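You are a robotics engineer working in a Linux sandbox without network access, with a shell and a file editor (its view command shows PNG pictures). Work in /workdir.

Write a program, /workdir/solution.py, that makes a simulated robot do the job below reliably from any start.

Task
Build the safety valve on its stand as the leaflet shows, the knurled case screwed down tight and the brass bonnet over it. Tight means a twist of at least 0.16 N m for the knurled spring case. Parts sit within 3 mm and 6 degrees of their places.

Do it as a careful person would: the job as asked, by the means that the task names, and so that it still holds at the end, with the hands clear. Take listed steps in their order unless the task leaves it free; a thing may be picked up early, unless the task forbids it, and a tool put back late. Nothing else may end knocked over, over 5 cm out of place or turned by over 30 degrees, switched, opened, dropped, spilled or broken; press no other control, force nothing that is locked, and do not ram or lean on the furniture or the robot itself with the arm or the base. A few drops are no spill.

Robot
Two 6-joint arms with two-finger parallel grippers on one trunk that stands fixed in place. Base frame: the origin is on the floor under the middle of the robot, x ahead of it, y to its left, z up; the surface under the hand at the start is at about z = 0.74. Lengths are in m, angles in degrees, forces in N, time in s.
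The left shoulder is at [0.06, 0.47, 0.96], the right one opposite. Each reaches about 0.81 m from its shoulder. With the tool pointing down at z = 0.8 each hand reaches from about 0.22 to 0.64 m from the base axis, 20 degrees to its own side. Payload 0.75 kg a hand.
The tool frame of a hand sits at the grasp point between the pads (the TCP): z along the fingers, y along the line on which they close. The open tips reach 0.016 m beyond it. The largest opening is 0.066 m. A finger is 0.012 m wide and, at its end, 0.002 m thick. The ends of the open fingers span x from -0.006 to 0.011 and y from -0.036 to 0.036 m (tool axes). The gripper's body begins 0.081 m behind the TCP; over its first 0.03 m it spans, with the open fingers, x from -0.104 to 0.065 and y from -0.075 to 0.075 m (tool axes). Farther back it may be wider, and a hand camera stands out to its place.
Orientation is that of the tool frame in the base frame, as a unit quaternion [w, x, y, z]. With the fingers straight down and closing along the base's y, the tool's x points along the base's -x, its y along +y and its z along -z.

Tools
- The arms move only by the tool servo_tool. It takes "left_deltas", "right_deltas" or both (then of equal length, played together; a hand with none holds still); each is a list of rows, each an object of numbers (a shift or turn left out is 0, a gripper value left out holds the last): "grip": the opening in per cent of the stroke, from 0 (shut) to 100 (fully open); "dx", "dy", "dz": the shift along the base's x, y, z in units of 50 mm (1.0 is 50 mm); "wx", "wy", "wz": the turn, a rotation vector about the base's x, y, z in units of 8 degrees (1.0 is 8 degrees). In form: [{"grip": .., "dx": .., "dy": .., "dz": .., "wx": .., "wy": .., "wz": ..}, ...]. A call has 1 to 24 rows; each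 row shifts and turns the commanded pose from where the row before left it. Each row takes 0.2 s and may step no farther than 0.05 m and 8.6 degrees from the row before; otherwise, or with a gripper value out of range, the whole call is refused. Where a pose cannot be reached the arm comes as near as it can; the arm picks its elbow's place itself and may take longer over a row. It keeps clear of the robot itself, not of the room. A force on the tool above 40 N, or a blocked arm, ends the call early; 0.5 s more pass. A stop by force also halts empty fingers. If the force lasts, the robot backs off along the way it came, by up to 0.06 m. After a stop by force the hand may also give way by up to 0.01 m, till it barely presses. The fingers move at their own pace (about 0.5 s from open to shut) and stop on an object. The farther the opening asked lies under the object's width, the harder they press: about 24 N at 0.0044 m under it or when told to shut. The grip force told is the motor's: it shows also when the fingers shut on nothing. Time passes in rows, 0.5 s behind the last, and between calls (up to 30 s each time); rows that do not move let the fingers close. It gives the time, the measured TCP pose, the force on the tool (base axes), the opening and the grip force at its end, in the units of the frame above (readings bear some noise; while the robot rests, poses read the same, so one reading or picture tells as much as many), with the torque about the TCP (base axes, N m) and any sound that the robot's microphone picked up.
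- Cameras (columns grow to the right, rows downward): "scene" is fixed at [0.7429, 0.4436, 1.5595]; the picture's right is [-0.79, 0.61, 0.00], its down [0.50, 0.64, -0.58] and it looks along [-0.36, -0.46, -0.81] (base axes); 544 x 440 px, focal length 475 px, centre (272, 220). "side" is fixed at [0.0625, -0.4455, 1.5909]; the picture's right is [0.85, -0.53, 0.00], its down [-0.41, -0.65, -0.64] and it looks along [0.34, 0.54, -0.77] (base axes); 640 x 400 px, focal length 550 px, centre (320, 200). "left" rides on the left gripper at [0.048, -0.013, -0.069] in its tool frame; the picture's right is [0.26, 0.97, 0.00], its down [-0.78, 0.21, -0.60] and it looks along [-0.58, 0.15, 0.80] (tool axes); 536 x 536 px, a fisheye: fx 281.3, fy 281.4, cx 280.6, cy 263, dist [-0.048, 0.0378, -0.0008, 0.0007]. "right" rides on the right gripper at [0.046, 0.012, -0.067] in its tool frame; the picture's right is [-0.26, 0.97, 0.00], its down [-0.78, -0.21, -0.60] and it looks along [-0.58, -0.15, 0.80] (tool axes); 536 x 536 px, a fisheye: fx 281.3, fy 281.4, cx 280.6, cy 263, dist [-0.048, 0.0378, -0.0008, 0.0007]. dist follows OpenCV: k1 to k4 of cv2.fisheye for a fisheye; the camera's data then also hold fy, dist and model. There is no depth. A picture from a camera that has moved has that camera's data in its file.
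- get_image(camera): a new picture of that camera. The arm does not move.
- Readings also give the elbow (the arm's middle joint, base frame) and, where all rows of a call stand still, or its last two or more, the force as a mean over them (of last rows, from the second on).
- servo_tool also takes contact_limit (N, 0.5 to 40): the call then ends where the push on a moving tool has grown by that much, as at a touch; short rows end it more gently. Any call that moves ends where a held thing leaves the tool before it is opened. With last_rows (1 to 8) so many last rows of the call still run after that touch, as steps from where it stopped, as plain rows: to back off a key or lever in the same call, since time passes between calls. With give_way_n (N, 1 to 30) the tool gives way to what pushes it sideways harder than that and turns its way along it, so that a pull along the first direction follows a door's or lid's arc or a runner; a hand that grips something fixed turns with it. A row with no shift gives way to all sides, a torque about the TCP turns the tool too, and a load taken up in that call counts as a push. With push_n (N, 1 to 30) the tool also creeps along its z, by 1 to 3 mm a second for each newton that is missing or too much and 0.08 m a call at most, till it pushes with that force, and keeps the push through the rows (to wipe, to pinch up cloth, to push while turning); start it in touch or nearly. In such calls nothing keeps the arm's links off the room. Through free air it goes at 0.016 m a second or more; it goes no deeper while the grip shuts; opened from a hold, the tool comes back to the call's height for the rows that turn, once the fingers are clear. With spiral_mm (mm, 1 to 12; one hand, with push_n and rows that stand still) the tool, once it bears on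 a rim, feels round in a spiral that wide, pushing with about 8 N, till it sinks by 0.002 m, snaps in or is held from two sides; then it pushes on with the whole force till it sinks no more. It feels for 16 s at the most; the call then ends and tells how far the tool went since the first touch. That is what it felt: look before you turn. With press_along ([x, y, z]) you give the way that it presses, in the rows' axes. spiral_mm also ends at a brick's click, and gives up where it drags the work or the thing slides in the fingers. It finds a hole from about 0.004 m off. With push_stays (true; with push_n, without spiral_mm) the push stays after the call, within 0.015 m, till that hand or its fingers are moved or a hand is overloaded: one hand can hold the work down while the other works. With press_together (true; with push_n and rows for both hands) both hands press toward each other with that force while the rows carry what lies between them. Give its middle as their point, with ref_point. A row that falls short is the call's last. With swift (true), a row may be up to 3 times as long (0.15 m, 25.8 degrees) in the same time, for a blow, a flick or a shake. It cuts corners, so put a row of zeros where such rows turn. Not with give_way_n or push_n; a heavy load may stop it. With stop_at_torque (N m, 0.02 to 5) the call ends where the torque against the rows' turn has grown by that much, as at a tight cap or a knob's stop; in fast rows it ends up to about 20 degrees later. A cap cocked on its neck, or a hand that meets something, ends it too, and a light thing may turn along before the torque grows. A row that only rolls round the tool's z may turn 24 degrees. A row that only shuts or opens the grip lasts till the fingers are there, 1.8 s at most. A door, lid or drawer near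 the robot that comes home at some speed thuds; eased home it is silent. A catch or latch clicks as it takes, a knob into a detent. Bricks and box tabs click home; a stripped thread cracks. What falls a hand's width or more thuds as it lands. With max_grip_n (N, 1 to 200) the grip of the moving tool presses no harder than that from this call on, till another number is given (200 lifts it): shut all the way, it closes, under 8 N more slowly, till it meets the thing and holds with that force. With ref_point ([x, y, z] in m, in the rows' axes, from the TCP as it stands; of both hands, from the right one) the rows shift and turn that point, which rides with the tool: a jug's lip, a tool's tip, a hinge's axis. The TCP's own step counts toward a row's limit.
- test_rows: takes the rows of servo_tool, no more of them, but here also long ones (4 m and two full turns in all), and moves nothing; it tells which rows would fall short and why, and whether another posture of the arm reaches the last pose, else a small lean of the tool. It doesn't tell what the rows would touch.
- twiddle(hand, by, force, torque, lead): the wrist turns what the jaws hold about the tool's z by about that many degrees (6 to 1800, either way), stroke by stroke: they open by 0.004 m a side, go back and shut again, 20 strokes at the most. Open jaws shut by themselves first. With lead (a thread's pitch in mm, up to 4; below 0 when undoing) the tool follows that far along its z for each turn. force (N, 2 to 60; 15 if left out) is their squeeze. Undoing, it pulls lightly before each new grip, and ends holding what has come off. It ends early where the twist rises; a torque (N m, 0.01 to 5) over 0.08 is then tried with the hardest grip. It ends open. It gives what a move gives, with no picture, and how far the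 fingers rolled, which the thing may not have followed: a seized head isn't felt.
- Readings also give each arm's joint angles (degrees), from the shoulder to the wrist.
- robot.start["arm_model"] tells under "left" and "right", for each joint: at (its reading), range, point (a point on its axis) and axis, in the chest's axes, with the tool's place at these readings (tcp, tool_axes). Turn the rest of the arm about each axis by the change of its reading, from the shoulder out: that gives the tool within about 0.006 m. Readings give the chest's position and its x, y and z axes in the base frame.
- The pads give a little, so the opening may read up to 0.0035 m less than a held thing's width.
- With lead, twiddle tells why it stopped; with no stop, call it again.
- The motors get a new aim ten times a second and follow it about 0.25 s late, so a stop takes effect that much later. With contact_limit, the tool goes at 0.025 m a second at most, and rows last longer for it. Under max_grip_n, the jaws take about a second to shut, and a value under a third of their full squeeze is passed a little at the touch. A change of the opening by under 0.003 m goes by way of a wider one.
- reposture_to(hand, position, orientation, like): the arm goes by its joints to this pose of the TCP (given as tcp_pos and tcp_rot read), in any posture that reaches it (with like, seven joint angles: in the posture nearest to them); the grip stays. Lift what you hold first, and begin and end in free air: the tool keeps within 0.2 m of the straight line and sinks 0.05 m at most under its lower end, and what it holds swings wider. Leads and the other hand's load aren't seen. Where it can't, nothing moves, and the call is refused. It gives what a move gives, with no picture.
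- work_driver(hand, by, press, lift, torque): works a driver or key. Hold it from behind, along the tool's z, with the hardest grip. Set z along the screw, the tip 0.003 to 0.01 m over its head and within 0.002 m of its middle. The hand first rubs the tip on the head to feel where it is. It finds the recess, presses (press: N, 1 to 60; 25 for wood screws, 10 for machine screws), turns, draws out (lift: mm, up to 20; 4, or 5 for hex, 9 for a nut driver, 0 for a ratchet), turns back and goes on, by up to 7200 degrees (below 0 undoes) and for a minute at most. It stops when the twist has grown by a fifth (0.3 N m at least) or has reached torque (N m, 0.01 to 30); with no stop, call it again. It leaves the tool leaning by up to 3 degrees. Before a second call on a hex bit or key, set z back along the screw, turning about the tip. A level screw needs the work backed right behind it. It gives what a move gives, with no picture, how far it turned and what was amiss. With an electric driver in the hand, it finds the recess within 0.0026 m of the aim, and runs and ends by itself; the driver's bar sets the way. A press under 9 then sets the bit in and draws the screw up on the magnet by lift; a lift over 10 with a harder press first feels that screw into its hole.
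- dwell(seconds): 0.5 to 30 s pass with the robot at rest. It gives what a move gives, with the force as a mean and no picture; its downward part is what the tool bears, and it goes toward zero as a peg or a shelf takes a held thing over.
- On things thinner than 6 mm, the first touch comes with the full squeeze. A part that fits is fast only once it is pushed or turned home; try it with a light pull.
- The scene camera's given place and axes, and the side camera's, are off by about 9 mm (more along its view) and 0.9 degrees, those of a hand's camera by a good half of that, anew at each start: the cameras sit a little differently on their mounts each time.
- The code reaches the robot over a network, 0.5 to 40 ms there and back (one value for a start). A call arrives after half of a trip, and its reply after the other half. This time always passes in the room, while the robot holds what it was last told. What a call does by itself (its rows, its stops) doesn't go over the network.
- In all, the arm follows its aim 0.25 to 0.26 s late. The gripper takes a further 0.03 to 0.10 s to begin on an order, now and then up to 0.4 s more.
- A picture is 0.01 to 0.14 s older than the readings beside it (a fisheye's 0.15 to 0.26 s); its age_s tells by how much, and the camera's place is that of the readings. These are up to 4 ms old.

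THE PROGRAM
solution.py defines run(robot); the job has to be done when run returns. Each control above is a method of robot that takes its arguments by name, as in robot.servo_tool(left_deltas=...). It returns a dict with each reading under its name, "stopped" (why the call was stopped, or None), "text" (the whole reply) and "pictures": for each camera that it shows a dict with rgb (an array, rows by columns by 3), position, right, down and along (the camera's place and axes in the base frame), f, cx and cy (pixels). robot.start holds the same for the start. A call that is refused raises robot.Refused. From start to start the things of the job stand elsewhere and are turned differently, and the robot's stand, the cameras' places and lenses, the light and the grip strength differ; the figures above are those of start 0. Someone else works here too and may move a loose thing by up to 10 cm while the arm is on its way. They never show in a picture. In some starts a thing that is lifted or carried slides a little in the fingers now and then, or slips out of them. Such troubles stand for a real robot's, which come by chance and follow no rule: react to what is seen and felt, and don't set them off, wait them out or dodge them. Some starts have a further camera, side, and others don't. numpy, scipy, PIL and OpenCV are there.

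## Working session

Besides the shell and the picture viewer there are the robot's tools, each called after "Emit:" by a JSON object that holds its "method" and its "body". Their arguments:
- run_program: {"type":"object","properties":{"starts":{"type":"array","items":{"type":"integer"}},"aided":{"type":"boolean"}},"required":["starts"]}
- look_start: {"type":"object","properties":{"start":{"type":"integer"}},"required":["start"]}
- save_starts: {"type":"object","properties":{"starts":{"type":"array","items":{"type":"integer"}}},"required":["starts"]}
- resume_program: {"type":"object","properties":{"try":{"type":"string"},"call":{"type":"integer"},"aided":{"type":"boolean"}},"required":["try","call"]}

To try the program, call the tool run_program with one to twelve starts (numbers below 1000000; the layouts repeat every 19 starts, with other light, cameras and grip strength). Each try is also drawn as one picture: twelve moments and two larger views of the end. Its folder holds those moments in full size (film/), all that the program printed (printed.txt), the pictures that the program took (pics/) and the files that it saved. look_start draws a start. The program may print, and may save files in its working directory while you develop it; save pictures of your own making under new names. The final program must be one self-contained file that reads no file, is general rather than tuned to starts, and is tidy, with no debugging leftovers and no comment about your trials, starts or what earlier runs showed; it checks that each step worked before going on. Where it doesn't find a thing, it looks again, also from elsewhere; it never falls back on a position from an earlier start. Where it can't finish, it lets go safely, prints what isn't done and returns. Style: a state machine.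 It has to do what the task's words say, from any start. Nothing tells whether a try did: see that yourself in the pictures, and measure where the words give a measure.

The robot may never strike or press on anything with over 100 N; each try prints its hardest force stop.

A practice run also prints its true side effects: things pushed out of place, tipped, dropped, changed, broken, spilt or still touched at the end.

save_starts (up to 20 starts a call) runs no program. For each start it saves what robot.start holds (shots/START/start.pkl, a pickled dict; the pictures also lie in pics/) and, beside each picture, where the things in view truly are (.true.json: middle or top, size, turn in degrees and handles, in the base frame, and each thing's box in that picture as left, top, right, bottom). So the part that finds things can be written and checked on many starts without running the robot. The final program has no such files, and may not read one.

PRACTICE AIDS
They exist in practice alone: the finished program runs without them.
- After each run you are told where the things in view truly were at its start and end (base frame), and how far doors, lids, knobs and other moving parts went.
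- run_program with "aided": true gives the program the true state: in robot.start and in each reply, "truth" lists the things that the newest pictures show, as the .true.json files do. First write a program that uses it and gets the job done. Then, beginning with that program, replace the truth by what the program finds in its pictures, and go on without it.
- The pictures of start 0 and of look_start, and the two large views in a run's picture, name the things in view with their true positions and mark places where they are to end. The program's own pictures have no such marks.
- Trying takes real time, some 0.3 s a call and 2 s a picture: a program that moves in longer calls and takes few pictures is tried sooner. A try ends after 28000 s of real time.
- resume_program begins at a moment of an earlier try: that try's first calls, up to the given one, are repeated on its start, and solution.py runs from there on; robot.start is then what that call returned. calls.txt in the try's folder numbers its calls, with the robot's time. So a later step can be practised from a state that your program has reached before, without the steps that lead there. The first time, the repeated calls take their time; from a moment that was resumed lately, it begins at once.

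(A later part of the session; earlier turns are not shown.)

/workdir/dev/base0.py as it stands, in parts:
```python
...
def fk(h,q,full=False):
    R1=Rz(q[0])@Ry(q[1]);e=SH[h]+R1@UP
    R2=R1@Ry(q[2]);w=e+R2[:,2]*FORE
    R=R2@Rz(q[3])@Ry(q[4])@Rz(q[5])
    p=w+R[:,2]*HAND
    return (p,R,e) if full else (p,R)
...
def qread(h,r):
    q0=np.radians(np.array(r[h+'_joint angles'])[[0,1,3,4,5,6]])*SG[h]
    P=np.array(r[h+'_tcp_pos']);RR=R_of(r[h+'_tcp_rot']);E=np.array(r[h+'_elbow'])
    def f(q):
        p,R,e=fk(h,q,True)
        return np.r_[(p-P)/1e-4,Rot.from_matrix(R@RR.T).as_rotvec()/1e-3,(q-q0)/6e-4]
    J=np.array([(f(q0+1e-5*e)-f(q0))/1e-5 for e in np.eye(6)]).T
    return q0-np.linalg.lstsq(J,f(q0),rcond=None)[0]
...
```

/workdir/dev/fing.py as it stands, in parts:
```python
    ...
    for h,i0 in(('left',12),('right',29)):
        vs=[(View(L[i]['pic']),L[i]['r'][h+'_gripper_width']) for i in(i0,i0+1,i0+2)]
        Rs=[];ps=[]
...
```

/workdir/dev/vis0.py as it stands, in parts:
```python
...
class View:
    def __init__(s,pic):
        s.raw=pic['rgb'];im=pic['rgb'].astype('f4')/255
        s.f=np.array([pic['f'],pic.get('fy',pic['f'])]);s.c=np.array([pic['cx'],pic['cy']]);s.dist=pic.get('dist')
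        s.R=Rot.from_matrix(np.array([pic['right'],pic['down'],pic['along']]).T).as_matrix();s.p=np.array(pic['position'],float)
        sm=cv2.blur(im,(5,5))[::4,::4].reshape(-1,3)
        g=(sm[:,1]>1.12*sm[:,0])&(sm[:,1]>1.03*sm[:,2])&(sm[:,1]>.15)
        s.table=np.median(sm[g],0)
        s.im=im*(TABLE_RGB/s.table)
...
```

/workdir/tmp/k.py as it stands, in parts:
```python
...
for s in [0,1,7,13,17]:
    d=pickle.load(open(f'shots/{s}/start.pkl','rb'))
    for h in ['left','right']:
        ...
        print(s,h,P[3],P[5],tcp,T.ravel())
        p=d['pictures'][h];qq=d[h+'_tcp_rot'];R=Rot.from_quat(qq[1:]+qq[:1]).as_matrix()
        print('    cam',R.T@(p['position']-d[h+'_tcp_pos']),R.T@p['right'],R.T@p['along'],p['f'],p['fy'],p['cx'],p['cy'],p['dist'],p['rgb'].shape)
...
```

```bash
cd /workdir
cat > dev/p1_geom.py <<'E'
"""Builds the safety valve on its stand: spindle, spring, collar, spring case, bonnet.

The hand cameras are the measuring instruments. Each is calibrated on its own fingers, each arm on
the stand, and every part is located by fitting its outline to the edges in the pictures.
"""
import cv2
import numpy as np
from scipy.optimize import least_squares
from scipy.spatial import ConvexHull
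from scipy.spatial.transform import Rotation

MM = 1e-3
DEG = np.pi / 180
TABLE_Z = 0.74
UP = np.array([0.0, 0.0, 1.0])


# ---------------------------------------------------------------- geometry

def unit(v):
    return v / np.maximum(np.linalg.norm(v, axis=-1, keepdims=True), 1e-12)


def rot(vector):
    return cv2.Rodrigues(np.array(vector, float))[0]


def rot_vector(R):
    return Rotation.from_matrix(R).as_rotvec()


def rot_x(a):
    return rot([a, 0, 0])


def rot_y(a):
    return rot([0, a, 0])


def rot_z(a):
    return rot([0, 0, a])


def rot_between(a, b):
    """The least rotation that takes the unit vector a to b."""
    axis = np.cross(a, b)
    if np.linalg.norm(axis) < 1e-9:
        axis = np.cross(a, np.roll(a, 1) * [1, -1, 2])
    return rot(unit(axis) * angle_between(a, b))


def angle_between(a, b):
    return np.arctan2(np.linalg.norm(np.cross(a, b)), np.dot(a, b))


def wrap(a):
    return (a + np.pi) % (2 * np.pi) - np.pi


def skew(v):
    return np.array([[0, -v[2], v[1]], [v[2], 0, -v[0]], [-v[1], v[0], 0]])


class Pose:
    """A rigid placement. Small changes of it are six numbers, shift and turn, in its own axes."""

    def __init__(self, p=(0, 0, 0), R=np.eye(3)):
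        self.p, self.R = np.array(p, float), np.array(R, float)

    def __matmul__(self, other):
        return Pose(self.p + self.R @ other.p, self.R @ other.R)

    def __call__(self, points):
        return np.asarray(points) @ self.R.T + self.p

    @property
    def inv(self):
        return Pose(-self.p @ self.R, self.R.T)

    @property
    def axis(self):
        return self.R[:, 2]

    def shifted(self, shift):
        return Pose(self.p + shift, self.R)

    def changed(self, change):
        return self @ Pose(change[:3], rot(change[3:]))

    def change_to(self, other):
        step = self.inv @ other
        return np.r_[step.p, rot_vector(step.R)]

    def adjoint(self):
        """Takes a small change in this frame's axes to the same change in its parent's."""
        return np.block([[self.R, skew(self.p) @ self.R], [np.zeros((3, 3)), self.R]])


def stiffness(shift, turn):
    """The information matrix of a pose known to these standard deviations."""
    return np.diag(1 / np.r_[np.broadcast_to(shift, 3), np.broadcast_to(turn, 3)] ** 2)

E
cat > dev/p2_shapes.py <<'E'

# ---------------------------------------------------------------- shapes

ANY_EDGE = (0.0, 0.0, 0.0)
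TO_BRIGHT = (0.58, 0.58, 0.58)
TO_DARK = (-0.58, -0.58, -0.58)
TO_GREEN = (-0.41, 0.82, -0.41)
FROM_BROWN = (-0.71, 0.0, 0.71)


def edge_rows(points, tangents, cue):
    """Edge samples: place, direction, and the change of colour expected toward their right."""
    return np.hstack([points, np.broadcast_to(tangents, points.shape), np.broadcast_to(cue, points.shape)])


def circle(radius, height, cue=ANY_EDGE, centre=(0, 0), count=48):
    a = (np.arange(count) + 0.5) * 2 * np.pi / count
    points = np.c_[centre[0] + radius * np.cos(a), centre[1] + radius * np.sin(a), np.full(count, height)]
    return edge_rows(points * MM, np.c_[-np.sin(a), np.cos(a), 0 * a], cue)


def line(start, end, cue=ANY_EDGE, spacing=3.0):
    start, end = np.array(start, float), np.array(end, float)
    count = max(2, round(np.linalg.norm(end - start) / spacing))
    share = (np.arange(count)[:, None] + 1) / (count + 1)
    return edge_rows((start + (end - start) * share) * MM, unit(end - start), cue)


def rectangle(x0, x1, y0, y1):
    corners = [(x0, y0), (x1, y0), (x1, y1), (x0, y1)]
    return list(zip(corners, corners[1:] + corners[:1]))


def slab_span(start, step, low, high):
    step = np.where(np.abs(step) < 1e-12, 1e-12, step)
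    a, b = (low - start) / step, (high - start) / step
    return np.minimum(a, b), np.maximum(a, b)


class Solid:
    """Cylinders (radius, from, to) on the z axis and boxes (x0, x1, y0, y1, z0, z1), in mm."""

    def __init__(self, cylinders=(), boxes=()):
        self.cylinders = np.reshape(cylinders, (-1, 3)) * MM
        self.boxes = np.reshape(boxes, (-1, 3, 2)) * MM

    def hides(self, points, eye, grow=0.0):
        """Whether the solid lies between each point and the eye."""
        step = eye - points
        hidden = np.zeros(points.shape[:-1], bool)
        a = np.maximum((step[..., :2] ** 2).sum(-1), 1e-12)
        nearest = -(points[..., :2] * step[..., :2]).sum(-1) / a
        miss = (points[..., :2] ** 2).sum(-1) - a * nearest ** 2
        for radius, low, high in self.cylinders:
            half = np.sqrt(np.maximum((radius + grow) ** 2 - miss, 0) / a)
            enter, leave = slab_span(points[..., 2], step[..., 2], low - grow, high + grow)
            hidden |= np.maximum(np.maximum(enter, nearest - half), 0) < np.minimum(np.minimum(leave, nearest + half), 1)
        for box in self.boxes:
            enter, leave = slab_span(points, step, box[:, 0] - grow, box[:, 1] + grow)
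            hidden |= np.maximum(enter.max(-1), 0) < np.minimum(leave.min(-1), 1)
        return hidden

    def distance(self, points):
        gaps = [np.hypot(np.maximum(np.hypot(points[..., 0], points[..., 1]) - radius, 0),
                         np.maximum(np.maximum(low - points[..., 2], points[..., 2] - high), 0))
                for radius, low, high in self.cylinders]
        gaps += [np.linalg.norm(np.maximum(np.maximum(box[:, 0] - points, points - box[:, 1]), 0), axis=-1)
                 for box in self.boxes]
        return np.min(gaps, 0)

    def box_edges(self, eye, cue):
        """The outline of the boxes against the table."""
        rows = []
        for (x0, x1), (y0, y1), (z0, z1) in self.boxes / MM:
            for a, b in rectangle(x0, x1, y0, y1):
                outward = unit(np.array([b[1] - a[1], a[0] - b[0]]))
                z = z0 if outward @ (eye[:2] / MM - a) > 0 else z1
                rows.append(line((*a, z), (*b, z), cue, 4.0))
        return np.vstack(rows)


class Fixture(Solid):
    """A plate that is fixed to the table, with the marks on top of it."""

    def __init__(self, box, marks, cylinders=()):
        super().__init__(cylinders, [box])
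        self.marks = np.vstack(marks)

    def outline(self, eye):
        rows = np.vstack([self.box_edges(eye, TO_GREEN), self.marks])
        return rows[~self.hides(rows[:, :3], eye, -0.5 * MM)]


def make_stand(d):
    return Fixture((-d['px'], d['px'], -d['py'], d['py'], 0, 10),
                   [line((*a, d['lz']), (*b, d['lz']), TO_DARK) for a, b in rectangle(d['l0'], d['l1'], -d['ly'], d['ly'])]
                   + [circle(d['sr'], d['sz'], TO_DARK, (i * d['sx'], j * d['sy']), 12) for i in (-1, 1) for j in (-1, 1)]
                   + [circle(d['fr'], d['fz'], FROM_BROWN), circle(d['br'], d['bz'], ANY_EDGE, count=24), circle(d['hr'], d['hz'], TO_BRIGHT, count=20)],
                   [(25, 10, 18), (d['fr'], d['fz']-3, d['fz']), (d['br'], d['fz'], min(d['bz'],d['hz']))])


def make_rack(d):
    return Fixture((-d['rx'], d['rx'], -d['ry'], d['ry'], 0, 14),
                   [circle(d['sr'], d['sz']+4, TO_DARK, (i * d['rsx'], -i * d['rsy']), 12) for i in (-1, 1)]
                   + [circle(d['rhr'], 14, TO_BRIGHT, (d['rhx'], 0), 16)])


class Fingers:
    """The two fingers at a given opening, in the tool frame."""
    TIP_Z = 0.016
    EDGES = np.vstack([line((12.15, 17.85, -20), (5.2, 2.8, 14.6), TO_BRIGHT, 1.6),
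                       line((4.2, 0, 16), (-4.2, 0, 16), TO_BRIGHT, 1.2),
                       line((-5.1, 0.05, 15.5), (-25.2, 5.7, -40), TO_BRIGHT, 2.4)])
    PIECES = [ConvexHull(np.array(corners) * MM).equations for corners in (
        [(x, y, 16) for x in (-4.9, 4.9) for y in (0, 2.2)]
        + [(-31, 7, -56), (-31, 30, -56), (19.4, 33.5, -56), (24, 6, -56)],
        [(x, y, z) for x in (0, 30) for y in (4, 36) for z in (-35, -70)])]

    def __init__(self, width):
        self.half = width / 2

    def outline(self, eye):
        rows = self.EDGES + np.r_[0, self.half, np.zeros(7)]
        return np.vstack([rows, rows * [1, -1, 1, -1, 1, -1, 1, 1, 1]])

    def hides(self, points, eye, grow=0.0):
        hidden = np.zeros(points.shape[:-1], bool)
        for side in (1, -1):
            start, end = (np.asarray(p) * [1, side, 1] - [0, self.half, 0] for p in (points, eye))
            for planes in self.PIECES:
                out, rate = start @ planes[:, :3].T + planes[:, 3] - grow, (end - start) @ planes[:, :3].T
                cross = -out / np.where(np.abs(rate) < 1e-12, 1e-12, rate)
                hidden |= np.where(rate < 0, cross, 0).max(-1) < np.where(rate >= 0, cross, 1).min(-1)
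        return hidden

E
cat > dev/p3_view.py <<'E'

# ---------------------------------------------------------------- pictures

TABLE_COLOUR = np.array([0.33, 0.46, 0.37], np.float32)


class View:
    """A hand camera's picture, white-balanced on the table, and where it was taken from."""

    def __init__(self, picture):
        image = picture['rgb'].astype(np.float32) / 255
        coarse = cv2.blur(image, (5, 5))[::4, ::4].reshape(-1, 3)
        green = (coarse[:, 1] > 1.12 * coarse[:, 0]) & (coarse[:, 1] > 1.03 * coarse[:, 2]) & (coarse[:, 1] > 0.15)
        self.image = image * (TABLE_COLOUR / np.median(coarse[green], 0) if green.sum() > 200 else 1)
        self.focal = np.array([picture['f'], picture['fy']])
        self.centre = np.array([picture['cx'], picture['cy']])
        self.lens = np.r_[1, picture['dist']][::-1]
        axes = np.array([picture['right'], picture['down'], picture['along']]).T
        self.camera = Pose(picture['position'], Rotation.from_matrix(axes).as_matrix())
        self.fingers, self.mount = None, None

    @property
    def tool(self):
        return self.camera @ self.mount.inv

    def pixels(self, points):
        """Where points given in the camera's frame fall in the picture."""
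        off_axis = np.maximum(np.hypot(points[..., 0], points[..., 1]), 1e-9)
        angle = np.arctan2(off_axis, points[..., 2])
        return points[..., :2] * (angle * np.polyval(self.lens, angle ** 2) / off_axis)[..., None] * self.focal + self.centre

    def rays(self, pixels):
        flat = (pixels - self.centre) / self.focal
        angle = bent = np.maximum(np.linalg.norm(flat, axis=-1), 1e-9)
        for _ in range(6):
            angle = bent / np.polyval(self.lens, angle ** 2)
        return np.concatenate([flat * (np.sin(angle) / bent)[..., None], np.cos(angle)[..., None]], -1)

    def shows(self, pixels, margin=6):
        size = np.array(self.image.shape[1::-1])
        return ((pixels > margin) & (pixels < size - 1 - margin)).all(-1) \
            & (np.linalg.norm(pixels - self.centre, axis=-1) < 1.07 * self.focal[0] - margin)

    def sample(self, pixels, image=None):
        pixels = pixels.astype(np.float32)
        return cv2.remap(self.image if image is None else image, pixels[..., 0], pixels[..., 1], cv2.INTER_LINEAR)

    def trace(self, rows, place):
        """Pixels and right-hand normals of edge samples of a body placed in the camera's frame."""
        pixels = self.pixels(place(rows[:, :3]))
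        along = unit(self.pixels(place(rows[:, :3] + 1e-4 * rows[:, 3:6])) - pixels)
        return pixels, np.c_[-along[:, 1], along[:, 0]]

    def edges(self, pixels, normals, cues, reach):
        """The offset along each normal to the likeliest edge within reach, and its contrast."""
        steps = np.arange(-reach - 1.5, reach + 1.6, 0.5)
        spots = pixels[:, None] + steps[:, None] * normals[:, None]
        beside = normals[:, None, ::-1] * [1, -1]
        profile = sum(self.sample(spots + k * beside) for k in (-1, 0, 1)) / 3
        slope = (profile[:, 4:] + profile[:, 3:-1] - profile[:, 1:-3] - profile[:, :-4]) / 2
        light = profile[:, 3:-3].mean(-1) + 0.1
        signed = np.maximum(np.einsum('nsc,nc->ns', slope, cues), 0)
        size = np.where(cues.any(1)[:, None], signed, np.linalg.norm(slope, axis=-1))
        before, here, after = size[:, :-2], size[:, 1:-1], size[:, 2:]
        peak = (here >= before) & (here > after)
        offset = steps[3:-3] + peak * 0.25 * (before - after) / np.minimum(before - 2 * here + after, -1e-9)
        contrast = peak * here / light
        best = np.argmax(np.sqrt(contrast) * np.exp(-(offset / reach) ** 2), 1)
        return offset[np.arange(len(best)), best], contrast[np.arange(len(best)), best]


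class Fit:
    """A body's outline aligned with a picture's edges.

    place is the body's pose in the camera's frame, info what the picture tells about it, count the
    number of edge samples in sight and support the share of them that lie on an edge.
    """
    EDGE_NOISE = 0.8

    def __init__(self, view, body, expected, prior, reaches=(8, 6, 4, 3, 2, 2), blockers=(), start=None):
        self.place, self.info, self.count, self.support = start or expected, np.zeros((6, 6)), 0, 0.0
        for reach in reaches:
            rows = self.visible_edges(view, body, blockers)
            self.count = len(rows)
            if self.count < 12:
                self.support = 0.0
                return
            pixels, normals = view.trace(rows, self.place)
            offset, contrast = view.edges(pixels, normals, rows[:, 6:], reach)
            trust = np.clip((contrast - 0.02) / 0.06, 0, 1)
            slopes = self.slopes(view, rows[:, :3], pixels, normals)
            pull, change = expected.change_to(self.place), np.zeros(6)
            for scale in np.geomspace(reach, max(0.6, reach / 4), 4):
                weight = trust / (1 + ((offset - slopes @ change) / scale) ** 2) ** 2 / self.EDGE_NOISE ** 2
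                self.info = slopes.T * weight @ slopes
                change = np.linalg.solve(self.info + prior, slopes.T @ (weight * offset) - prior @ pull)
            self.place = self.place.changed(change)
            self.support = float(np.mean(trust * np.exp(-(offset - slopes @ change) ** 2 / 2)))

    def visible_edges(self, view, body, blockers):
        rows = body.outline(self.place.inv.p)
        points = self.place(rows[:, :3])
        seen = view.shows(view.pixels(points))
        for solid, place in blockers:
            if seen.any():
                seen[seen] = ~solid.hides(place.inv(points[seen]), place.inv.p, 0.8 * MM)
        return rows[seen]

    def slopes(self, view, points, pixels, normals):
        moved = [view.pixels(self.place(points + 1e-5 * e)) - pixels for e in np.eye(3)]
        by_shift = np.einsum('knd,nd->nk', np.array(moved), normals) / 1e-5
        return np.hstack([by_shift, np.cross(points, by_shift)])


def find_mount(views, nominal):
    """The camera's true pose in the tool frame, from where the fingers stand in its pictures."""
    grid = np.stack(np.meshgrid(*[np.arange(-12, 12.1, 1.5)] * 2, np.arange(-30, 31, 2.5)), -1).reshape(-1, 3) * MM
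    score = 0
    for view in views:
        rows = view.fingers.outline(None)[::2]
        normals = view.trace(rows, nominal.inv)[1]
        pixels = view.pixels(nominal.inv(rows[:, :3]) - grid[:, None])
        light = np.clip((view.image[..., 1] - 0.12) / 0.15, 0, 1)
        score = score + (view.sample(pixels + 4 * normals, light) - view.sample(pixels - 4 * normals, light)).mean(1)
    place = nominal.changed(np.r_[grid[score.argmax()], 0, 0, 0]).inv
    to_camera = place.adjoint()
    prior = to_camera.T @ stiffness(0.01, 0.15 * DEG) @ to_camera
    fits = [Fit(view, view.fingers, place, prior) for view in views]
    fits = [fit for fit in fits if fit.support > 0.5]
    if not fits:
        return None
    pull = sum((fit.info + prior) @ place.change_to(fit.place) for fit in fits)
    return place.changed(np.linalg.solve(sum(fit.info for fit in fits) + prior, pull)).inv

E
cat > dev/lib.py <<'E'
import glob,pickle,sys,time,json
for _f in sorted(glob.glob('/workdir/dev/p[0-9]*.py')): exec(compile(open(_f).read(),_f,'exec'))
np.set_printoptions(precision=2,suppress=True,linewidth=170)
def load(s): return pickle.load(open(f'/workdir/runs/007_start{s}/log.pkl','rb'))
def read_pose(r,h):
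    q=r[h+'_tcp_rot'];return Pose(r[h+'_tcp_pos'],Rotation.from_quat(list(q[1:])+[q[0]]).as_matrix())
def overlay(v,items,sc=1.5,crop=None):
    im=cv2.resize(np.clip(v.image[...,::-1]*255,0,255).astype('u1'),None,fx=sc,fy=sc,interpolation=cv2.INTER_CUBIC)
    for body,place,bl in items:
        f=Fit(v,body,place,None,())
        rows=f.visible_edges(v,body,bl)
        for u in v.pixels(place(rows[:,:3])): cv2.circle(im,tuple((((u+.5)*sc-.5)*16).astype(int)),10,(255,0,255),-1,cv2.LINE_AA,4)
    if crop is not None:
        c,r=crop;c=(np.array(c)*sc).astype(int)+r;im=cv2.copyMakeBorder(im,r,r,r,r,0)[max(0,c[1]-r):c[1]+r,max(0,c[0]-r):c[0]+r]
    return im
def tile(ims,cols,out='/workdir/tmp/a.png'):
    H=max(i.shape[0] for i in ims);W=max(i.shape[1] for i in ims);o=np.zeros(((len(ims)+cols-1)//cols*H,cols*W,3),'u1')
    for k,i in enumerate(ims): o[k//cols*H:k//cols*H+i.shape[0],k%cols*W:k%cols*W+i.shape[1]]=i
    cv2.imwrite(out,o)
E
cat > tmp/t1.py <<'E'
exec(open('/workdir/dev/lib.py').read())
X=[]
for s in range(19):
    d=pickle.load(open(f'shots/{s}/start.pkl','rb'))
    for h in('left','right'):
        v=View(d['pictures'][h]);v.fingers=Fingers(d[h+'_gripper_width']);nom=read_pose(d,h).inv@v.camera
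        t=time.time();m=find_mount([v],nom)
        if m is None: print(s,h,'fail');continue
        c=nom.change_to(m);X.append(np.r_[c[:3]*1000,c[3:]/DEG])
        f=Fit(v,v.fingers,m.inv,stiffness(.001,.001),(2,))
        print(s,h,X[-1],round(f.support,2),f.count,round(time.time()-t,2))
print(np.mean(X,0),np.std(X,0))
E
python3 tmp/t1.py
```

```text
0 left [ 0.    4.97  3.41 -0.13 -0.05  0.11] 0.98 112 0.05
0 right [ -0.06   4.16 -13.75   0.02  -0.05  -0.17] 0.99 112 0.03
1 left [ 1.3   1.81 -2.95 -0.04  0.05 -0.17] 0.95 112 0.03
1 right [ 3.1   7.8   7.8  -0.17 -0.06  0.13] 0.97 112 0.03
2 left [-5.4  -0.48 13.19 -0.19  0.02 -0.13] 0.93 112 0.03
2 right [-0.88  7.49 -3.48 -0.03 -0.08 -0.15] 0.99 112 0.03
3 left [-2.61 -0.12  4.95 -0.09 -0.01 -0.06] 0.99 112 0.03
3 right [ 2.12  5.09 -8.8   0.05 -0.11  0.43] 0.96 112 0.03
4 left [ -0.02   6.08 -11.67   0.1    0.04  -0.14] 0.98 112 0.03
4 right [ 3.44  5.42  6.25 -0.03  0.    0.22] 0.99 112 0.03
5 left [ 0.78  6.91  9.02 -0.05  0.22 -0.23] 0.92 112 0.03
5 right [-5.68  6.79 -4.25 -0.15 -0.04 -0.05] 0.99 112 0.03
6 left [-1.3   2.21  2.28 -0.05 -0.03  0.02] 0.99 112 0.03
6 right [-2.68  5.39 -2.09 -0.13 -0.07 -0.3 ] 0.98 112 0.03
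7 left [-6.85  3.41 -1.33 -0.16 -0.01  0.21] 0.99 112 0.03
7 right [5.62 1.57 2.25 0.16 0.01 0.15] 0.99 112 0.03
8 left [-6.72  5.3  -0.99  0.04  0.01  0.33] 0.97 112 0.03
8 right [-1.53 -0.38 -0.44  0.11 -0.02 -0.05] 0.99 112 0.03
9 left [ -1.04   4.28 -10.63  -0.05   0.01   0.02] 0.96 112 0.03
9 right [-0.19  3.23  9.15  0.03 -0.09 -0.31] 0.97 112 0.03
10 left [-5.45  1.18  3.1  -0.13 -0.04  0.15] 0.97 112 0.03
10 right [ 7.71  3.31 -2.06 -0.14 -0.04  0.22] 0.97 112 0.03
11 left [ 0.91 -0.77  7.01 -0.08 -0.01 -0.12] 0.96 112 0.03
11 right [-3.2   4.43 -7.99  0.03 -0.11  0.32] 0.99 112 0.03
12 left [ 1.57  3.67  7.91  0.02  0.1  -0.23] 0.99 112 0.03
12 right [ 1.62  6.69 13.32 -0.21  0.12 -0.2 ] 0.97 112 0.03
13 left [-0.59  3.13 -8.59 -0.09  0.12  0.12] 0.96 112 0.03
13 right [ 1.82  4.53  3.09 -0.21 -0.07 -0.26] 0.98 112 0.04
14 left [ 0.41 -0.56 -0.71  0.03 -0.01 -0.09] 0.98 112 0.03
14 right [-1.65  6.3   0.27 -0.04  0.04 -0.01] 0.99 112 0.03
15 left [-2.28  1.49  7.63  0.25  0.04 -0.16] 0.98 112 0.03
15 right [ 1.52 -4.21  2.79  0.13 -0.01  0.38] 0.99 112 0.03
16 left [ 7.19  1.74 -2.19  0.03 -0.04  0.14] 0.99 112 0.03
16 right [ 3.55 -0.24 20.97 -0.12  0.07  0.02] 0.99 112 0.03
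17 left [-2.28  2.93 17.32  0.09  0.04  0.12] 0.98 112 0.03
17 right [-1.4   7.54 -1.79  0.04  0.01  0.06] 0.99 112 0.03
18 left [-5.81  3.1   5.17 -0.13 -0.08  0.27] 0.99 112 0.03
18 right [ 3.51  4.59  1.42 -0.15 -0.07 -0.17] 0.98 112 0.03
[-0.3   3.41  1.7  -0.04 -0.    0.01] [3.5  2.77 7.66 0.11 0.07 0.2 ]
```

```bash
cd /workdir; python3 - <<'E'
s=open('dev/p2_shapes.py').read()
s=s.replace("line((12.15, 17.85, -20), (5.2, 2.8, 14.6)","line((14.65, 17.85, -20), (7.7, 2.8, 14.6)").replace("line((4.2, 0, 16), (-4.2, 0, 16)","line((6.7, 0, 16), (-1.7, 0, 16)").replace("line((-5.1, 0.05, 15.5), (-25.2, 5.7, -40)","line((-2.6, 0.05, 15.5), (-22.7, 5.7, -40)")
s=s.replace("for x in (-4.9, 4.9)","for x in (-2.4, 7.4)").replace("[(-31, 7, -56), (-31, 30, -56), (19.4, 33.5, -56), (24, 6, -56)]","[(-28.5, 7, -56), (-28.5, 30, -56), (22, 33.5, -56), (27, 6, -56)]")
open('dev/p2_shapes.py','w').write(s)
E
cat > dev/ds.py <<'E'
exec(open('/workdir/dev/lib.py').read())
def views_of(s):
    L=load(s);out={}
    for h in('left','right'):
        E=[e for e in L if e['h']==h];V=[]
        for e in E:
            v=View(e['pic']);v.fingers=Fingers(e['r'][h+'_gripper_width']);v.read=read_pose(e['r'],h);v.r=e['r'];v.truth=e['truth'];V.append(v)
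        m=find_mount([V[0],V[12],V[13]],V[0].read.inv@V[0].camera)
        for v in V: v.mount=m;v.camera=v.read@m
        out[h]=V
    return out
D0=dict(px=48,py=60,l0=-45.7,l1=-34.4,ly=37.7,lz=10.2,sr=4,sz=11.5,sx=37.5,sy=49.5,fr=29,fz=21.5,br=14.5,bz=36,hr=7.5,hz=36,rx=90,ry=32,rsx=80,rsy=22,rhr=7.5,rhx=55,ox=-21,oy=162)
class Bench:
    def __init__(s,d):
        s.parts=[(make_stand(d),Pose()),(make_rack(d),Pose(np.array([d['ox'],d['oy'],0])*MM))]
    def outline(s,eye):
        R=[]
        for b,p in s.parts:
            r=b.outline(p.inv(eye));r=r+np.r_[p.p,np.zeros(6)];R.append(r)
        return np.vstack(R)
def coarse(v,B,guess):
    G=np.stack(np.meshgrid(np.arange(-60,60,3.),np.arange(-60,60,3.),np.arange(-20,21,5.)),-1).reshape(-1,3)*MM
    place=v.camera.inv@Pose(guess);f=Fit(v,B,place,None,());rows=B.parts[0][0].outline(place.inv.p)[::2]
    px,n=v.trace(rows,place);U=v.pixels(place(rows[:,:3]+G[:,None]))
    d=v.sample(U+3*n)-v.sample(U-3*n)
    sc=np.tanh((d*rows[:,6:]).sum(-1)/.1).mean(1)
    return Pose(guess+G[sc.argmax()])
E
cat > tmp/t2.py <<'E'
exec(open('/workdir/dev/ds.py').read())
B=Bench(D0);ALL=[];ims=[]
for s,g in {2:(.36,.03),6:(.40,-.07),12:(.40,.02),16:(.39,.02)}.items():
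    VV=views_of(s)
    for h,V in VV.items():
        for i,v in enumerate(V[:12]):
            st=coarse(v,B,np.array([*g,.74]));place=v.camera.inv@st;A=place.adjoint()
            bl=[(v.fingers,v.mount.inv)]
            f=Fit(v,Bench(D0),place,A.T@stiffness(.02,5*DEG)@A,(12,10,8,6,4,3,2,2),bl)
            W=v.camera@f.place
            print(s,h,i,f.count,round(f.support,2),W.p*1000,rot_vector(W.R)/DEG)
            ALL.append((s,h,i,v,f.place,f.support,f.count))
            if s==6 and h=='left': ims.append(overlay(v,[(B,f.place,bl)],1)[:400])
tile(ims[:9],3)
pickle.dump([(s,h,i,p.p,p.R,su,c) for s,h,i,v,p,su,c in ALL],open('tmp/fits.pkl','wb'))
E
python3 tmp/t2.py | head -50
```

```text
2 left 0 437 0.58 [347.13  30.67 739.27] [-0.46  1.7  -0.7 ]
2 left 1 378 0.56 [349.67  29.98 741.66] [-0.64  2.96 -0.56]
2 left 2 402 0.56 [352.53  30.83 740.12] [-0.01  2.09 -0.32]
2 left 3 412 0.61 [351.91  32.43 738.7 ] [ 0.3   2.48 -0.13]
2 left 4 246 0.52 [351.    27.66 742.43] [-0.49  4.63 -0.32]
2 left 5 98 0.43 [353.64  31.69 741.72] [0.77 2.69 0.34]
2 left 6 26 0.16 [359.84  32.46 756.55] [ 0.25 -0.08  0.  ]
2 left 7 407 0.63 [355.4   34.31 735.71] [0.96 1.79 0.46]
2 left 8 370 0.54 [352.76  30.28 740.43] [-0.15  2.27 -0.17]
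2 left 9 358 0.59 [352.2   30.25 734.4 ] [0.8  1.85 0.42]
2 left 10 268 0.6 [347.78  25.89 742.27] [ 0.56  3.45 -0.69]
2 left 11 433 0.58 [348.88  30.86 740.51] [-0.21  2.1  -0.64]
2 right 0 334 0.64 [355.58  33.05 740.49] [ 0.75 -1.63  2.09]
2 right 1 221 0.6 [354.42  31.3  738.85] [ 1.64 -1.1   2.14]
2 right 2 319 0.57 [354.45  29.55 739.71] [ 0.75 -1.22  2.23]
2 right 3 358 0.59 [355.48  31.57 738.85] [ 0.47 -1.56  1.9 ]
2 right 4 167 0.6 [352.55  29.44 739.17] [ 0.87 -0.18  2.03]
2 right 5 295 0.59 [357.16  26.33 740.66] [ 0.34 -1.72  2.13]
2 right 6 146 0.52 [357.67  30.96 731.74] [ 1.64 -0.65  2.68]
2 right 7 231 0.68 [352.96  32.19 740.48] [ 0.74 -0.97  2.27]
2 right 8 218 0.63 [353.78  30.74 739.34] [ 1.64 -1.48  2.17]
2 right 9 64 0.85 [351.37  33.43 744.97] [ 0.9  -2.54  2.01]
2 right 10 11 0.0 [348.  30. 730.] [0. 0. 0.]
2 right 11 359 0.55 [355.81  31.04 740.41] [ 0.55 -1.26  2.08]
6 left 0 349 0.53 [395.94 -90.38 745.36] [-2.03 -0.55 -1.76]
6 left 1 296 0.39 [397.54 -87.38 744.81] [-1.71 -0.88 -1.72]
6 left 2 359 0.52 [398.59 -85.89 743.66] [-1.97 -0.13 -1.55]
6 left 3 406 0.52 [397.74 -87.11 743.31] [-2.52 -0.03 -1.73]
6 left 4 336 0.44 [397.95 -86.09 748.39] [-2.54  0.64 -1.65]
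6 left 5 358 0.52 [401.97 -83.3  746.28] [-2.31 -0.78 -1.38]
6 left 6 271 0.46 [401.12 -79.84 743.51] [-2.28 -0.95 -1.85]
6 left 7 242 0.49 [398.68 -86.39 742.17] [-1.24  0.46 -1.15]
6 left 8 240 0.41 [398.84 -85.95 744.28] [-1.74 -0.61 -1.41]
6 left 9 149 0.23 [403.26 -92.87 738.35] [-0.19 -2.39  0.82]
6 left 10 174 0.19 [ 402.35 -106.79  728.31] [-2.73 -4.02 -0.8 ]
6 left 11 431 0.5 [397.03 -88.5  743.78] [-2.19  0.14 -1.9 ]
6 right 0 426 0.64 [402.18 -79.94 737.63] [-0.9   1.43  1.52]
6 right 1 413 0.58 [402.83 -79.82 739.78] [-0.88  1.63  1.36]
6 right 2 362 0.6 [405.52 -79.77 738.42] [-0.48  1.3   1.55]
6 right 3 368 0.57 [406.31 -80.37 737.22] [-0.41  1.59  1.58]
6 right 4 368 0.57 [401.84 -79.16 740.59] [-0.27  1.79  1.  ]
6 right 5 333 0.45 [406.3  -82.   742.17] [-2.02  1.38  1.25]
6 right 6 178 0.42 [412.13 -84.2  736.03] [0.12 1.98 1.02]
6 right 7 348 0.67 [407.55 -81.3  736.99] [-1.56  1.53  0.79]
6 right 8 402 0.6 [405.4  -79.32 738.28] [-0.29  1.36  1.31]
6 right 9 303 0.7 [402.25 -78.42 734.63] [-0.44  1.88  1.16]
6 right 10 278 0.65 [398.48 -78.37 740.27] [0.19 2.85 1.29]
6 right 11 407 0.6 [403.46 -80.01 738.53] [-0.66  1.01  1.62]
12 left 0 468 0.59 [407.3   14.03 739.02] [-1.48 -2.2   0.16]
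12 left 1 407 0.52 [406.42  15.44 739.34] [-2.   -1.53  0.06]
```

View /workdir/tmp/a.png

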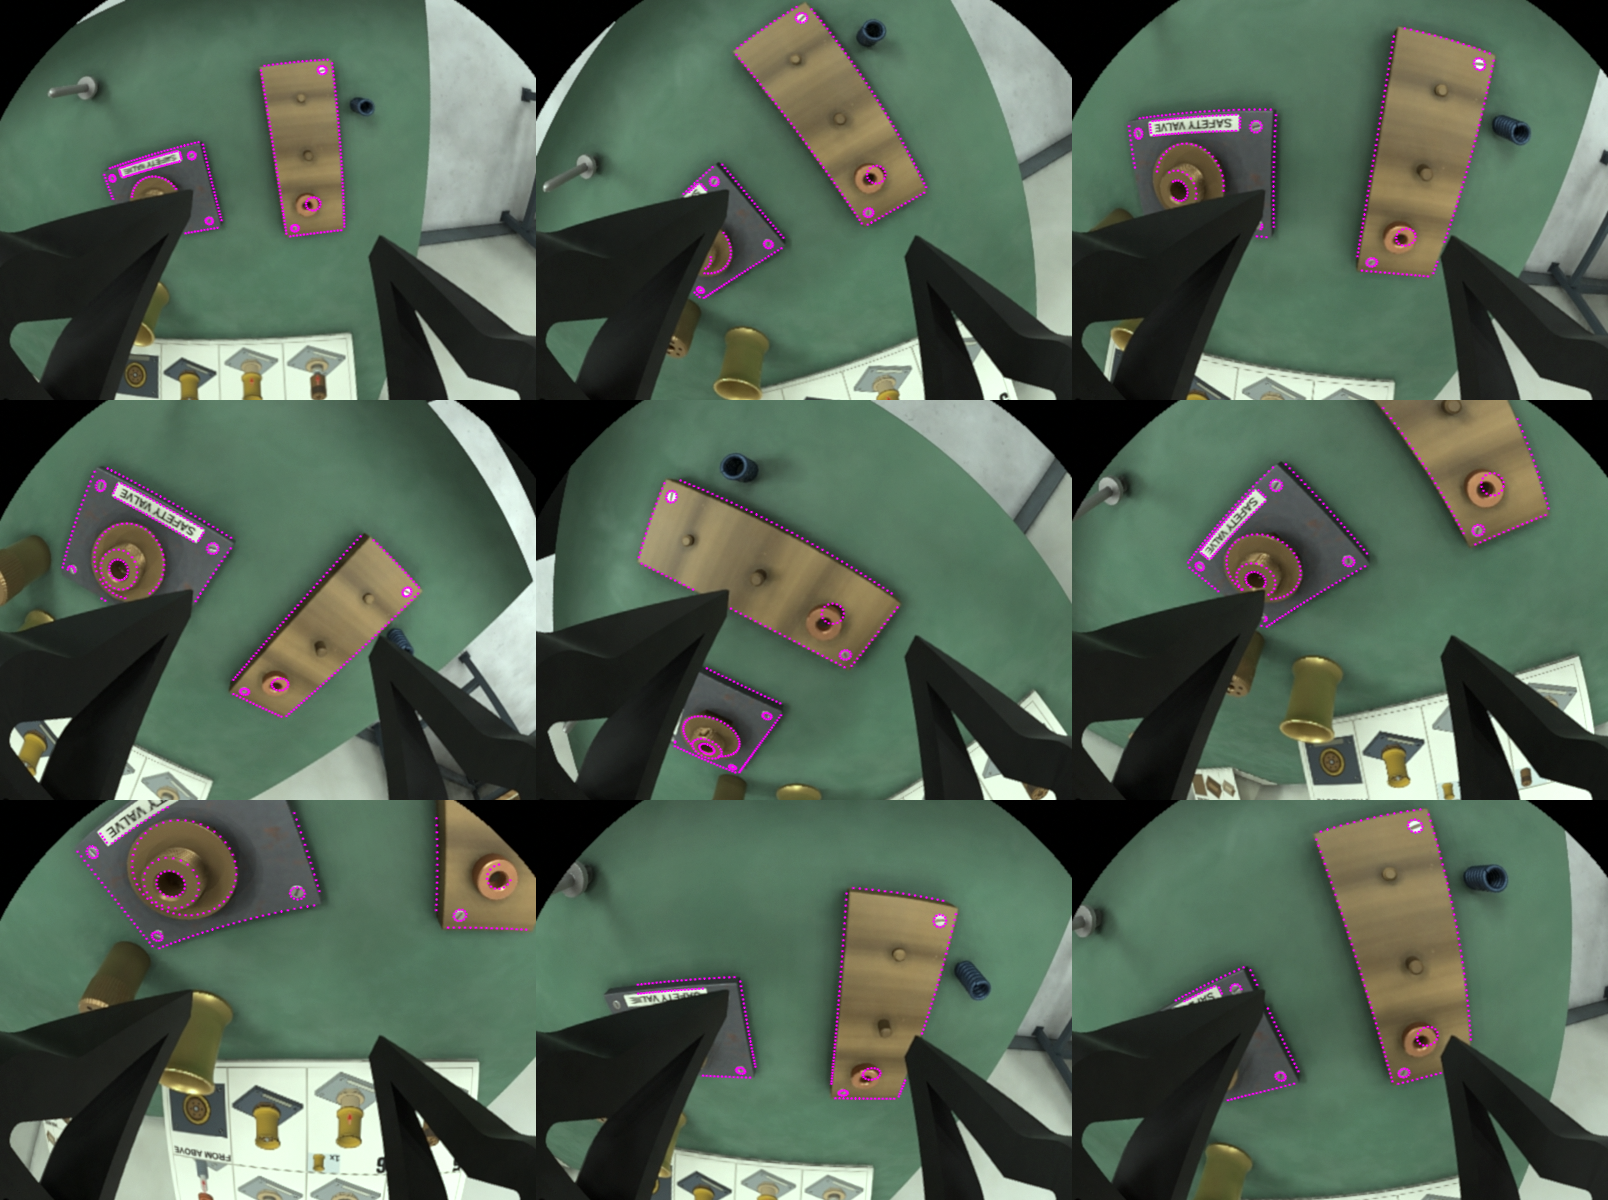

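```bash
cd /workdir; cat > tmp/t3.py <<'E'
exec(open('/workdir/dev/ds.py').read())
F=pickle.load(open('tmp/fits.pkl','rb'));VV={s:views_of(s) for s in(2,6,12,16)}
items=[[s,h,i,VV[s][h][i],Pose(p,R)] for s,h,i,p,R,su,c in F if su>.38 and c>150]
d=dict(D0);keys=[k for k in d if k not in('py','ox','oy')];d['ph']=10;
off={s:np.array([-21,162,0.]) for s in VV}
def raw(B,eye,o):
    R=[];M=[]
    for k,(b,p) in enumerate(B.parts):
        if k: p=Pose(np.r_[o[:2],0]*MM,rot_z(o[2]*DEG))
        e=p.inv(eye);r=np.vstack([b.box_edges(e,TO_GREEN),b.marks]);M.append(~b.hides(r[:,:3],e,-.5*MM));R.append(np.c_[p(r[:,:3]),r[:,3:6]@p.R.T,r[:,6:]])
    return np.vstack(R),np.concatenate(M)
class Fixed:
    def __init__(s,B,o): s.B=B;s.o=o
    def outline(s,eye): r,m=raw(s.B,eye,s.o);return r[m]
nk=len(keys);S=list(VV)
for reach in(4,3,3,2,2,2):
    B=Bench(d);Bs=[Bench({**d,k:d[k]+1e-3}) for k in keys];H=np.zeros((nk+12,nk+12));g=np.zeros(nk+12);sup=[];RES=[]
    for it in items:
        s,h,i,v,place=it;bl=[(v.fingers,v.mount.inv)];A=place.adjoint()
        f=Fit(v,Fixed(B,off[s]),place,A.T@stiffness(.02,5*DEG)@A,(reach,reach),bl);it[4]=place=f.place;sup.append(f.support)
        eye=place.inv.p;rows,m=raw(B,eye,off[s]);P=place(rows[:,:3]);m&=v.shows(v.pixels(P))&~v.fingers.hides(v.mount(P),v.mount.p,.001)
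        px,n=v.trace(rows[m],place);o,c=v.edges(px,n,rows[m,6:],reach);w=np.clip((c-.02)/.06,0,1)/(1+(o/(reach/3))**2)**2
        Jp=f.slopes(v,rows[m,:3],px,n);Js=np.zeros((m.sum(),nk+12))
        for j,b in enumerate(Bs):
            r2=raw(b,eye,off[s])[0]
            if len(r2)==len(rows): Js[:,j]=((v.pixels(place(r2[m,:3]))-px)*n).sum(1)/1e-3
        for j in range(3): Js[:,nk+3*S.index(s)+j]=((v.pixels(place(raw(B,eye,off[s]+np.eye(3)[j]*1e-3)[0][m,:3]))-px)*n).sum(1)/1e-3
        K=np.linalg.solve(Jp.T*w@Jp,Jp.T*w);Jr=Js-Jp@(K@Js);orr=o-Jp@(K@o);H+=Jr.T*w@Jr;g+=Jr.T@(w*orr)
    dx=np.linalg.solve(H+np.eye(len(H))*1,g)
    for j,k in enumerate(keys): d[k]+=dx[j]
    for j,s in enumerate(S): off[s]=off[s]+dx[nk+3*j:nk+3*j+3]
    print(np.mean(sup))
print({k:round(float(x),2) for k,x in d.items()},off)
pickle.dump((d,off,[(s,h,i,p.p,p.R) for s,h,i,v,p in items]),open('tmp/fits2.pkl','wb'))
ims=[]
for k in(2,16,30,52,60,75):
    s,h,i,v,place=items[k];ims.append(overlay(v,[(Fixed(B,off[s]),place,[(v.fingers,v.mount.inv)])],3,(v.pixels(place.p),265)))
tile(ims,3)
E
python3 tmp/t3.py
```

```text
0.5800018994169934
0.712957722354278
0.7267180793579547
0.7280672025341273
0.7277162992111844
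0.7273592315514763
{'px': 47.97, 'py': 60.0, 'l0': -45.66, 'l1': -34.39, 'ly': 37.27, 'lz': 10.12, 'sr': 3.9, 'sz': 9.76, 'sx': 37.16, 'sy': 49.13, 'fr': 30.25, 'fz': 23.43, 'br': 14.83, 'bz': 36.12, 'hr': 7.51, 'hz': 34.16, 'rx': 90.58, 'ry': 32.11, 'rsx': 80.36, 'rsy': 22.02, 'rhr': 7.74, 'rhx': 55.16, 'ox': -21.0, 'oy': 162.0, 'ph': 10.0} {2: array([-20.21, 160.59,   0.05]), 6: array([-20.16, 160.64,  -0.04]), 12: array([-20.17, 160.61,   0.03]), 16: array([-20.19, 160.66,   0.01])}
```

View /workdir/tmp/a.png

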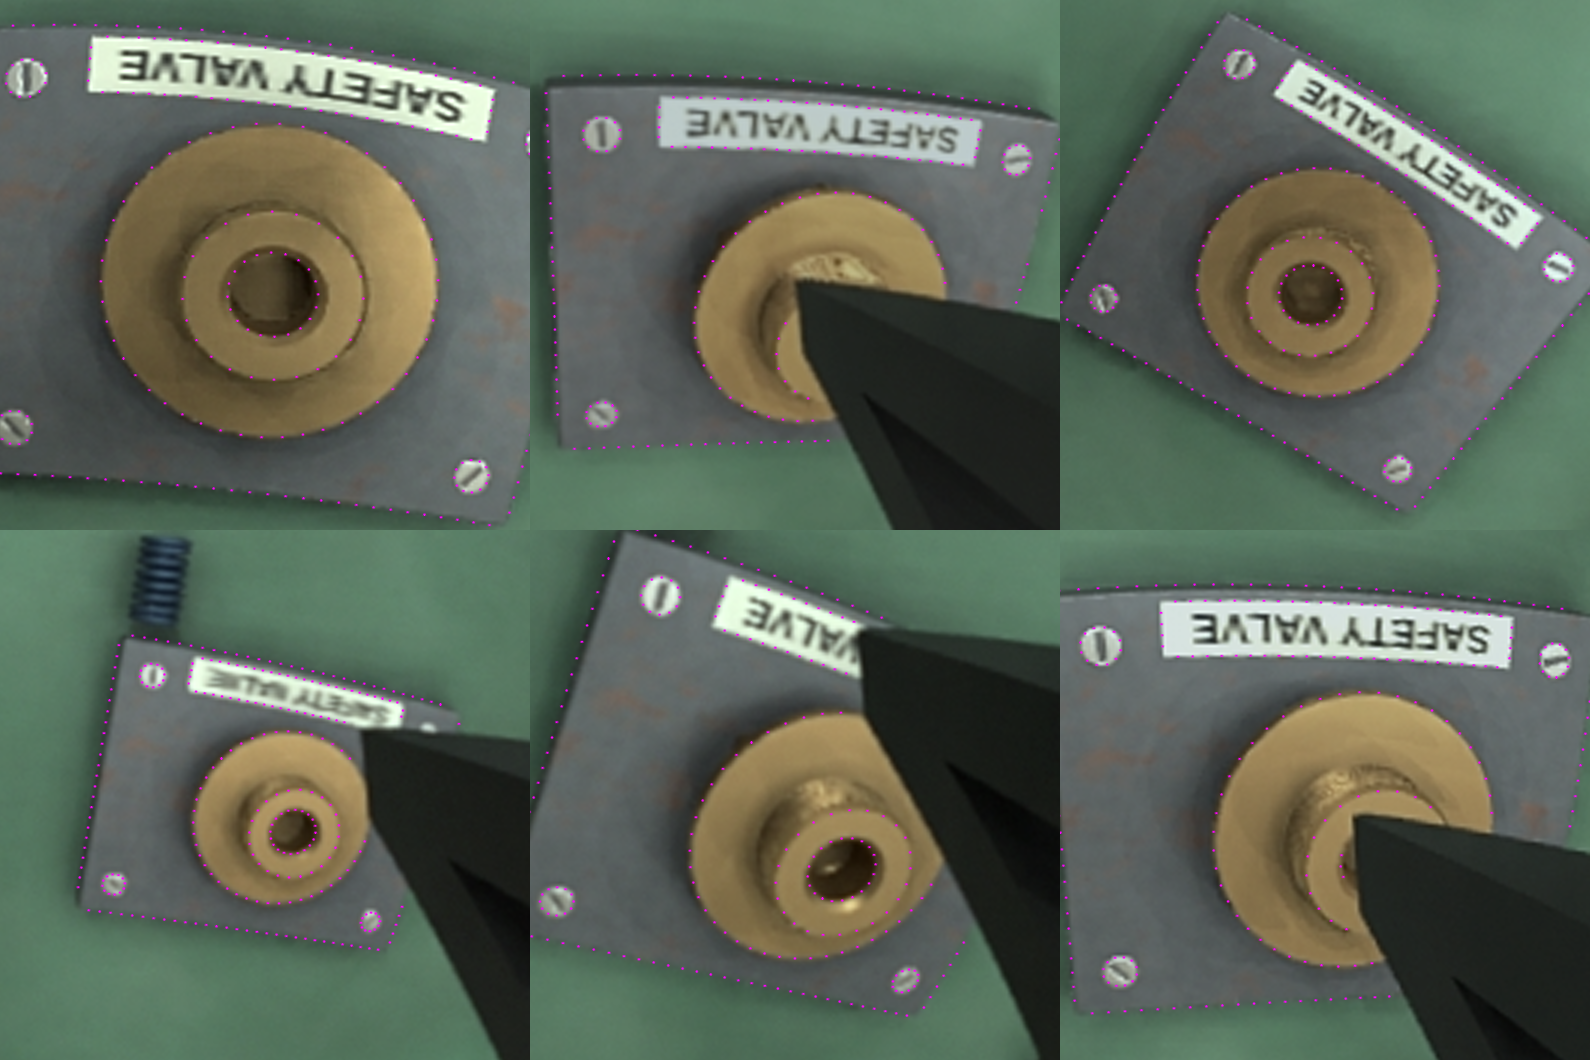

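```bash
cd /workdir; cat > tmp/t4.py <<'E'
exec(open('/workdir/dev/ds.py').read())
import base0 as b0
d,off,F=pickle.load(open('tmp/fits2.pkl','rb'));VV={s:views_of(s) for s in(2,6,12,16)}
def feats(q):
    a1=q[1]+.196;a2=q[1]+q[2];z=b0.fk('right',q)[1][:,2];rad=z[0]*np.cos(q[0])+z[1]*np.sin(q[0])
    return np.sin(a1),np.sin(a2),rad
def model(h,q,x,lag,mode):
    s1,s2,s3=feats(q);dq=x[:6].copy()
    if 'g' in mode: dq+=np.array([0,x[6]*(s1-.7+.5*s3),x[7]*(s2-1+.6*s3),0,x[8]*s3,0])
    if 's' in mode: dq+=x[9:15]*(q-np.array([-.8 if h=='left' else .8,.7,1.,0,1.4,-.8 if h=='left' else .8]))
    if 'b' in mode: dq+=x[15:21]*lag
    if 'h' in mode: dq+=x[9:15]*np.sin(q)+x[21:27]*np.cos(q)
    return Pose(*b0.fk(h,q+dq))
for mode in('','g','gs','gb','gsb','ghb'):
  tot=[]
  for s in VV:
    O=[]
    for s_,h,i,p,R in F:
        if s_!=s: continue
        v=VV[s][h][i];q=b0.qread(h,v.r);qp=b0.qread(h,VV[s][h][i-1].r) if i else q
        O.append((h,q,Pose(np.array(p)*.9962,R).inv@v.mount.inv,np.tanh((q-qp)/.01),i))
    def f(z,raw=False):
        W=Pose([z[0],z[1],.74],rot_z(z[2]));r=[]
        for h,q,T,lag,i in O:
            x=z[3:36] if h=='left' else z[36:69]
            e=(model(h,q,x,lag,mode).changed(x[27:33])).change_to(W@T);r.append(e)
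        r=np.array(r)
        if raw: return r
        sg=np.r_[[.05]*6,[.05]*3,[.03]*6,[.005]*6,[.03]*6,[.001]*3,[.004]*3]
        return np.r_[(r/np.r_[[.0005]*3,[.002]*3]).ravel(),z[3:36]/sg,z[36:]/sg]
    o=least_squares(f,np.r_[.4,0,0,np.zeros(66)],loss='soft_l1',x_scale=.01,max_nfev=15);r=f(o.x,True);tot.append(r)
    if mode in('g','gsb'):
        print(s,o.x[:2]*1000,o.x[2]/DEG)
        for x in(o.x[3:36],o.x[36:]): print('  ',x[:6]/DEG,x[6:9]/DEG,x[9:15]/DEG if 's' in mode else '',x[15:21]/DEG if 'b' in mode else '',x[27:30]*1000,x[30:]/DEG)
  r=np.vstack(tot);print('MODE',mode,np.sqrt(np.mean(r**2,0))*np.r_[[1000]*3,[1/DEG]*3],np.median(np.abs(r),0)*np.r_[[1000]*3,[1/DEG]*3])
E
time python3 tmp/t4.py
```

```text
Traceback (most recent call last):
  File "/workdir/tmp/t4.py", line 2, in <module>
    import base0 as b0
ModuleNotFoundError: No module named 'base0'

real	0m0.385s
user	0m0.497s
sys	0m0.054s
```

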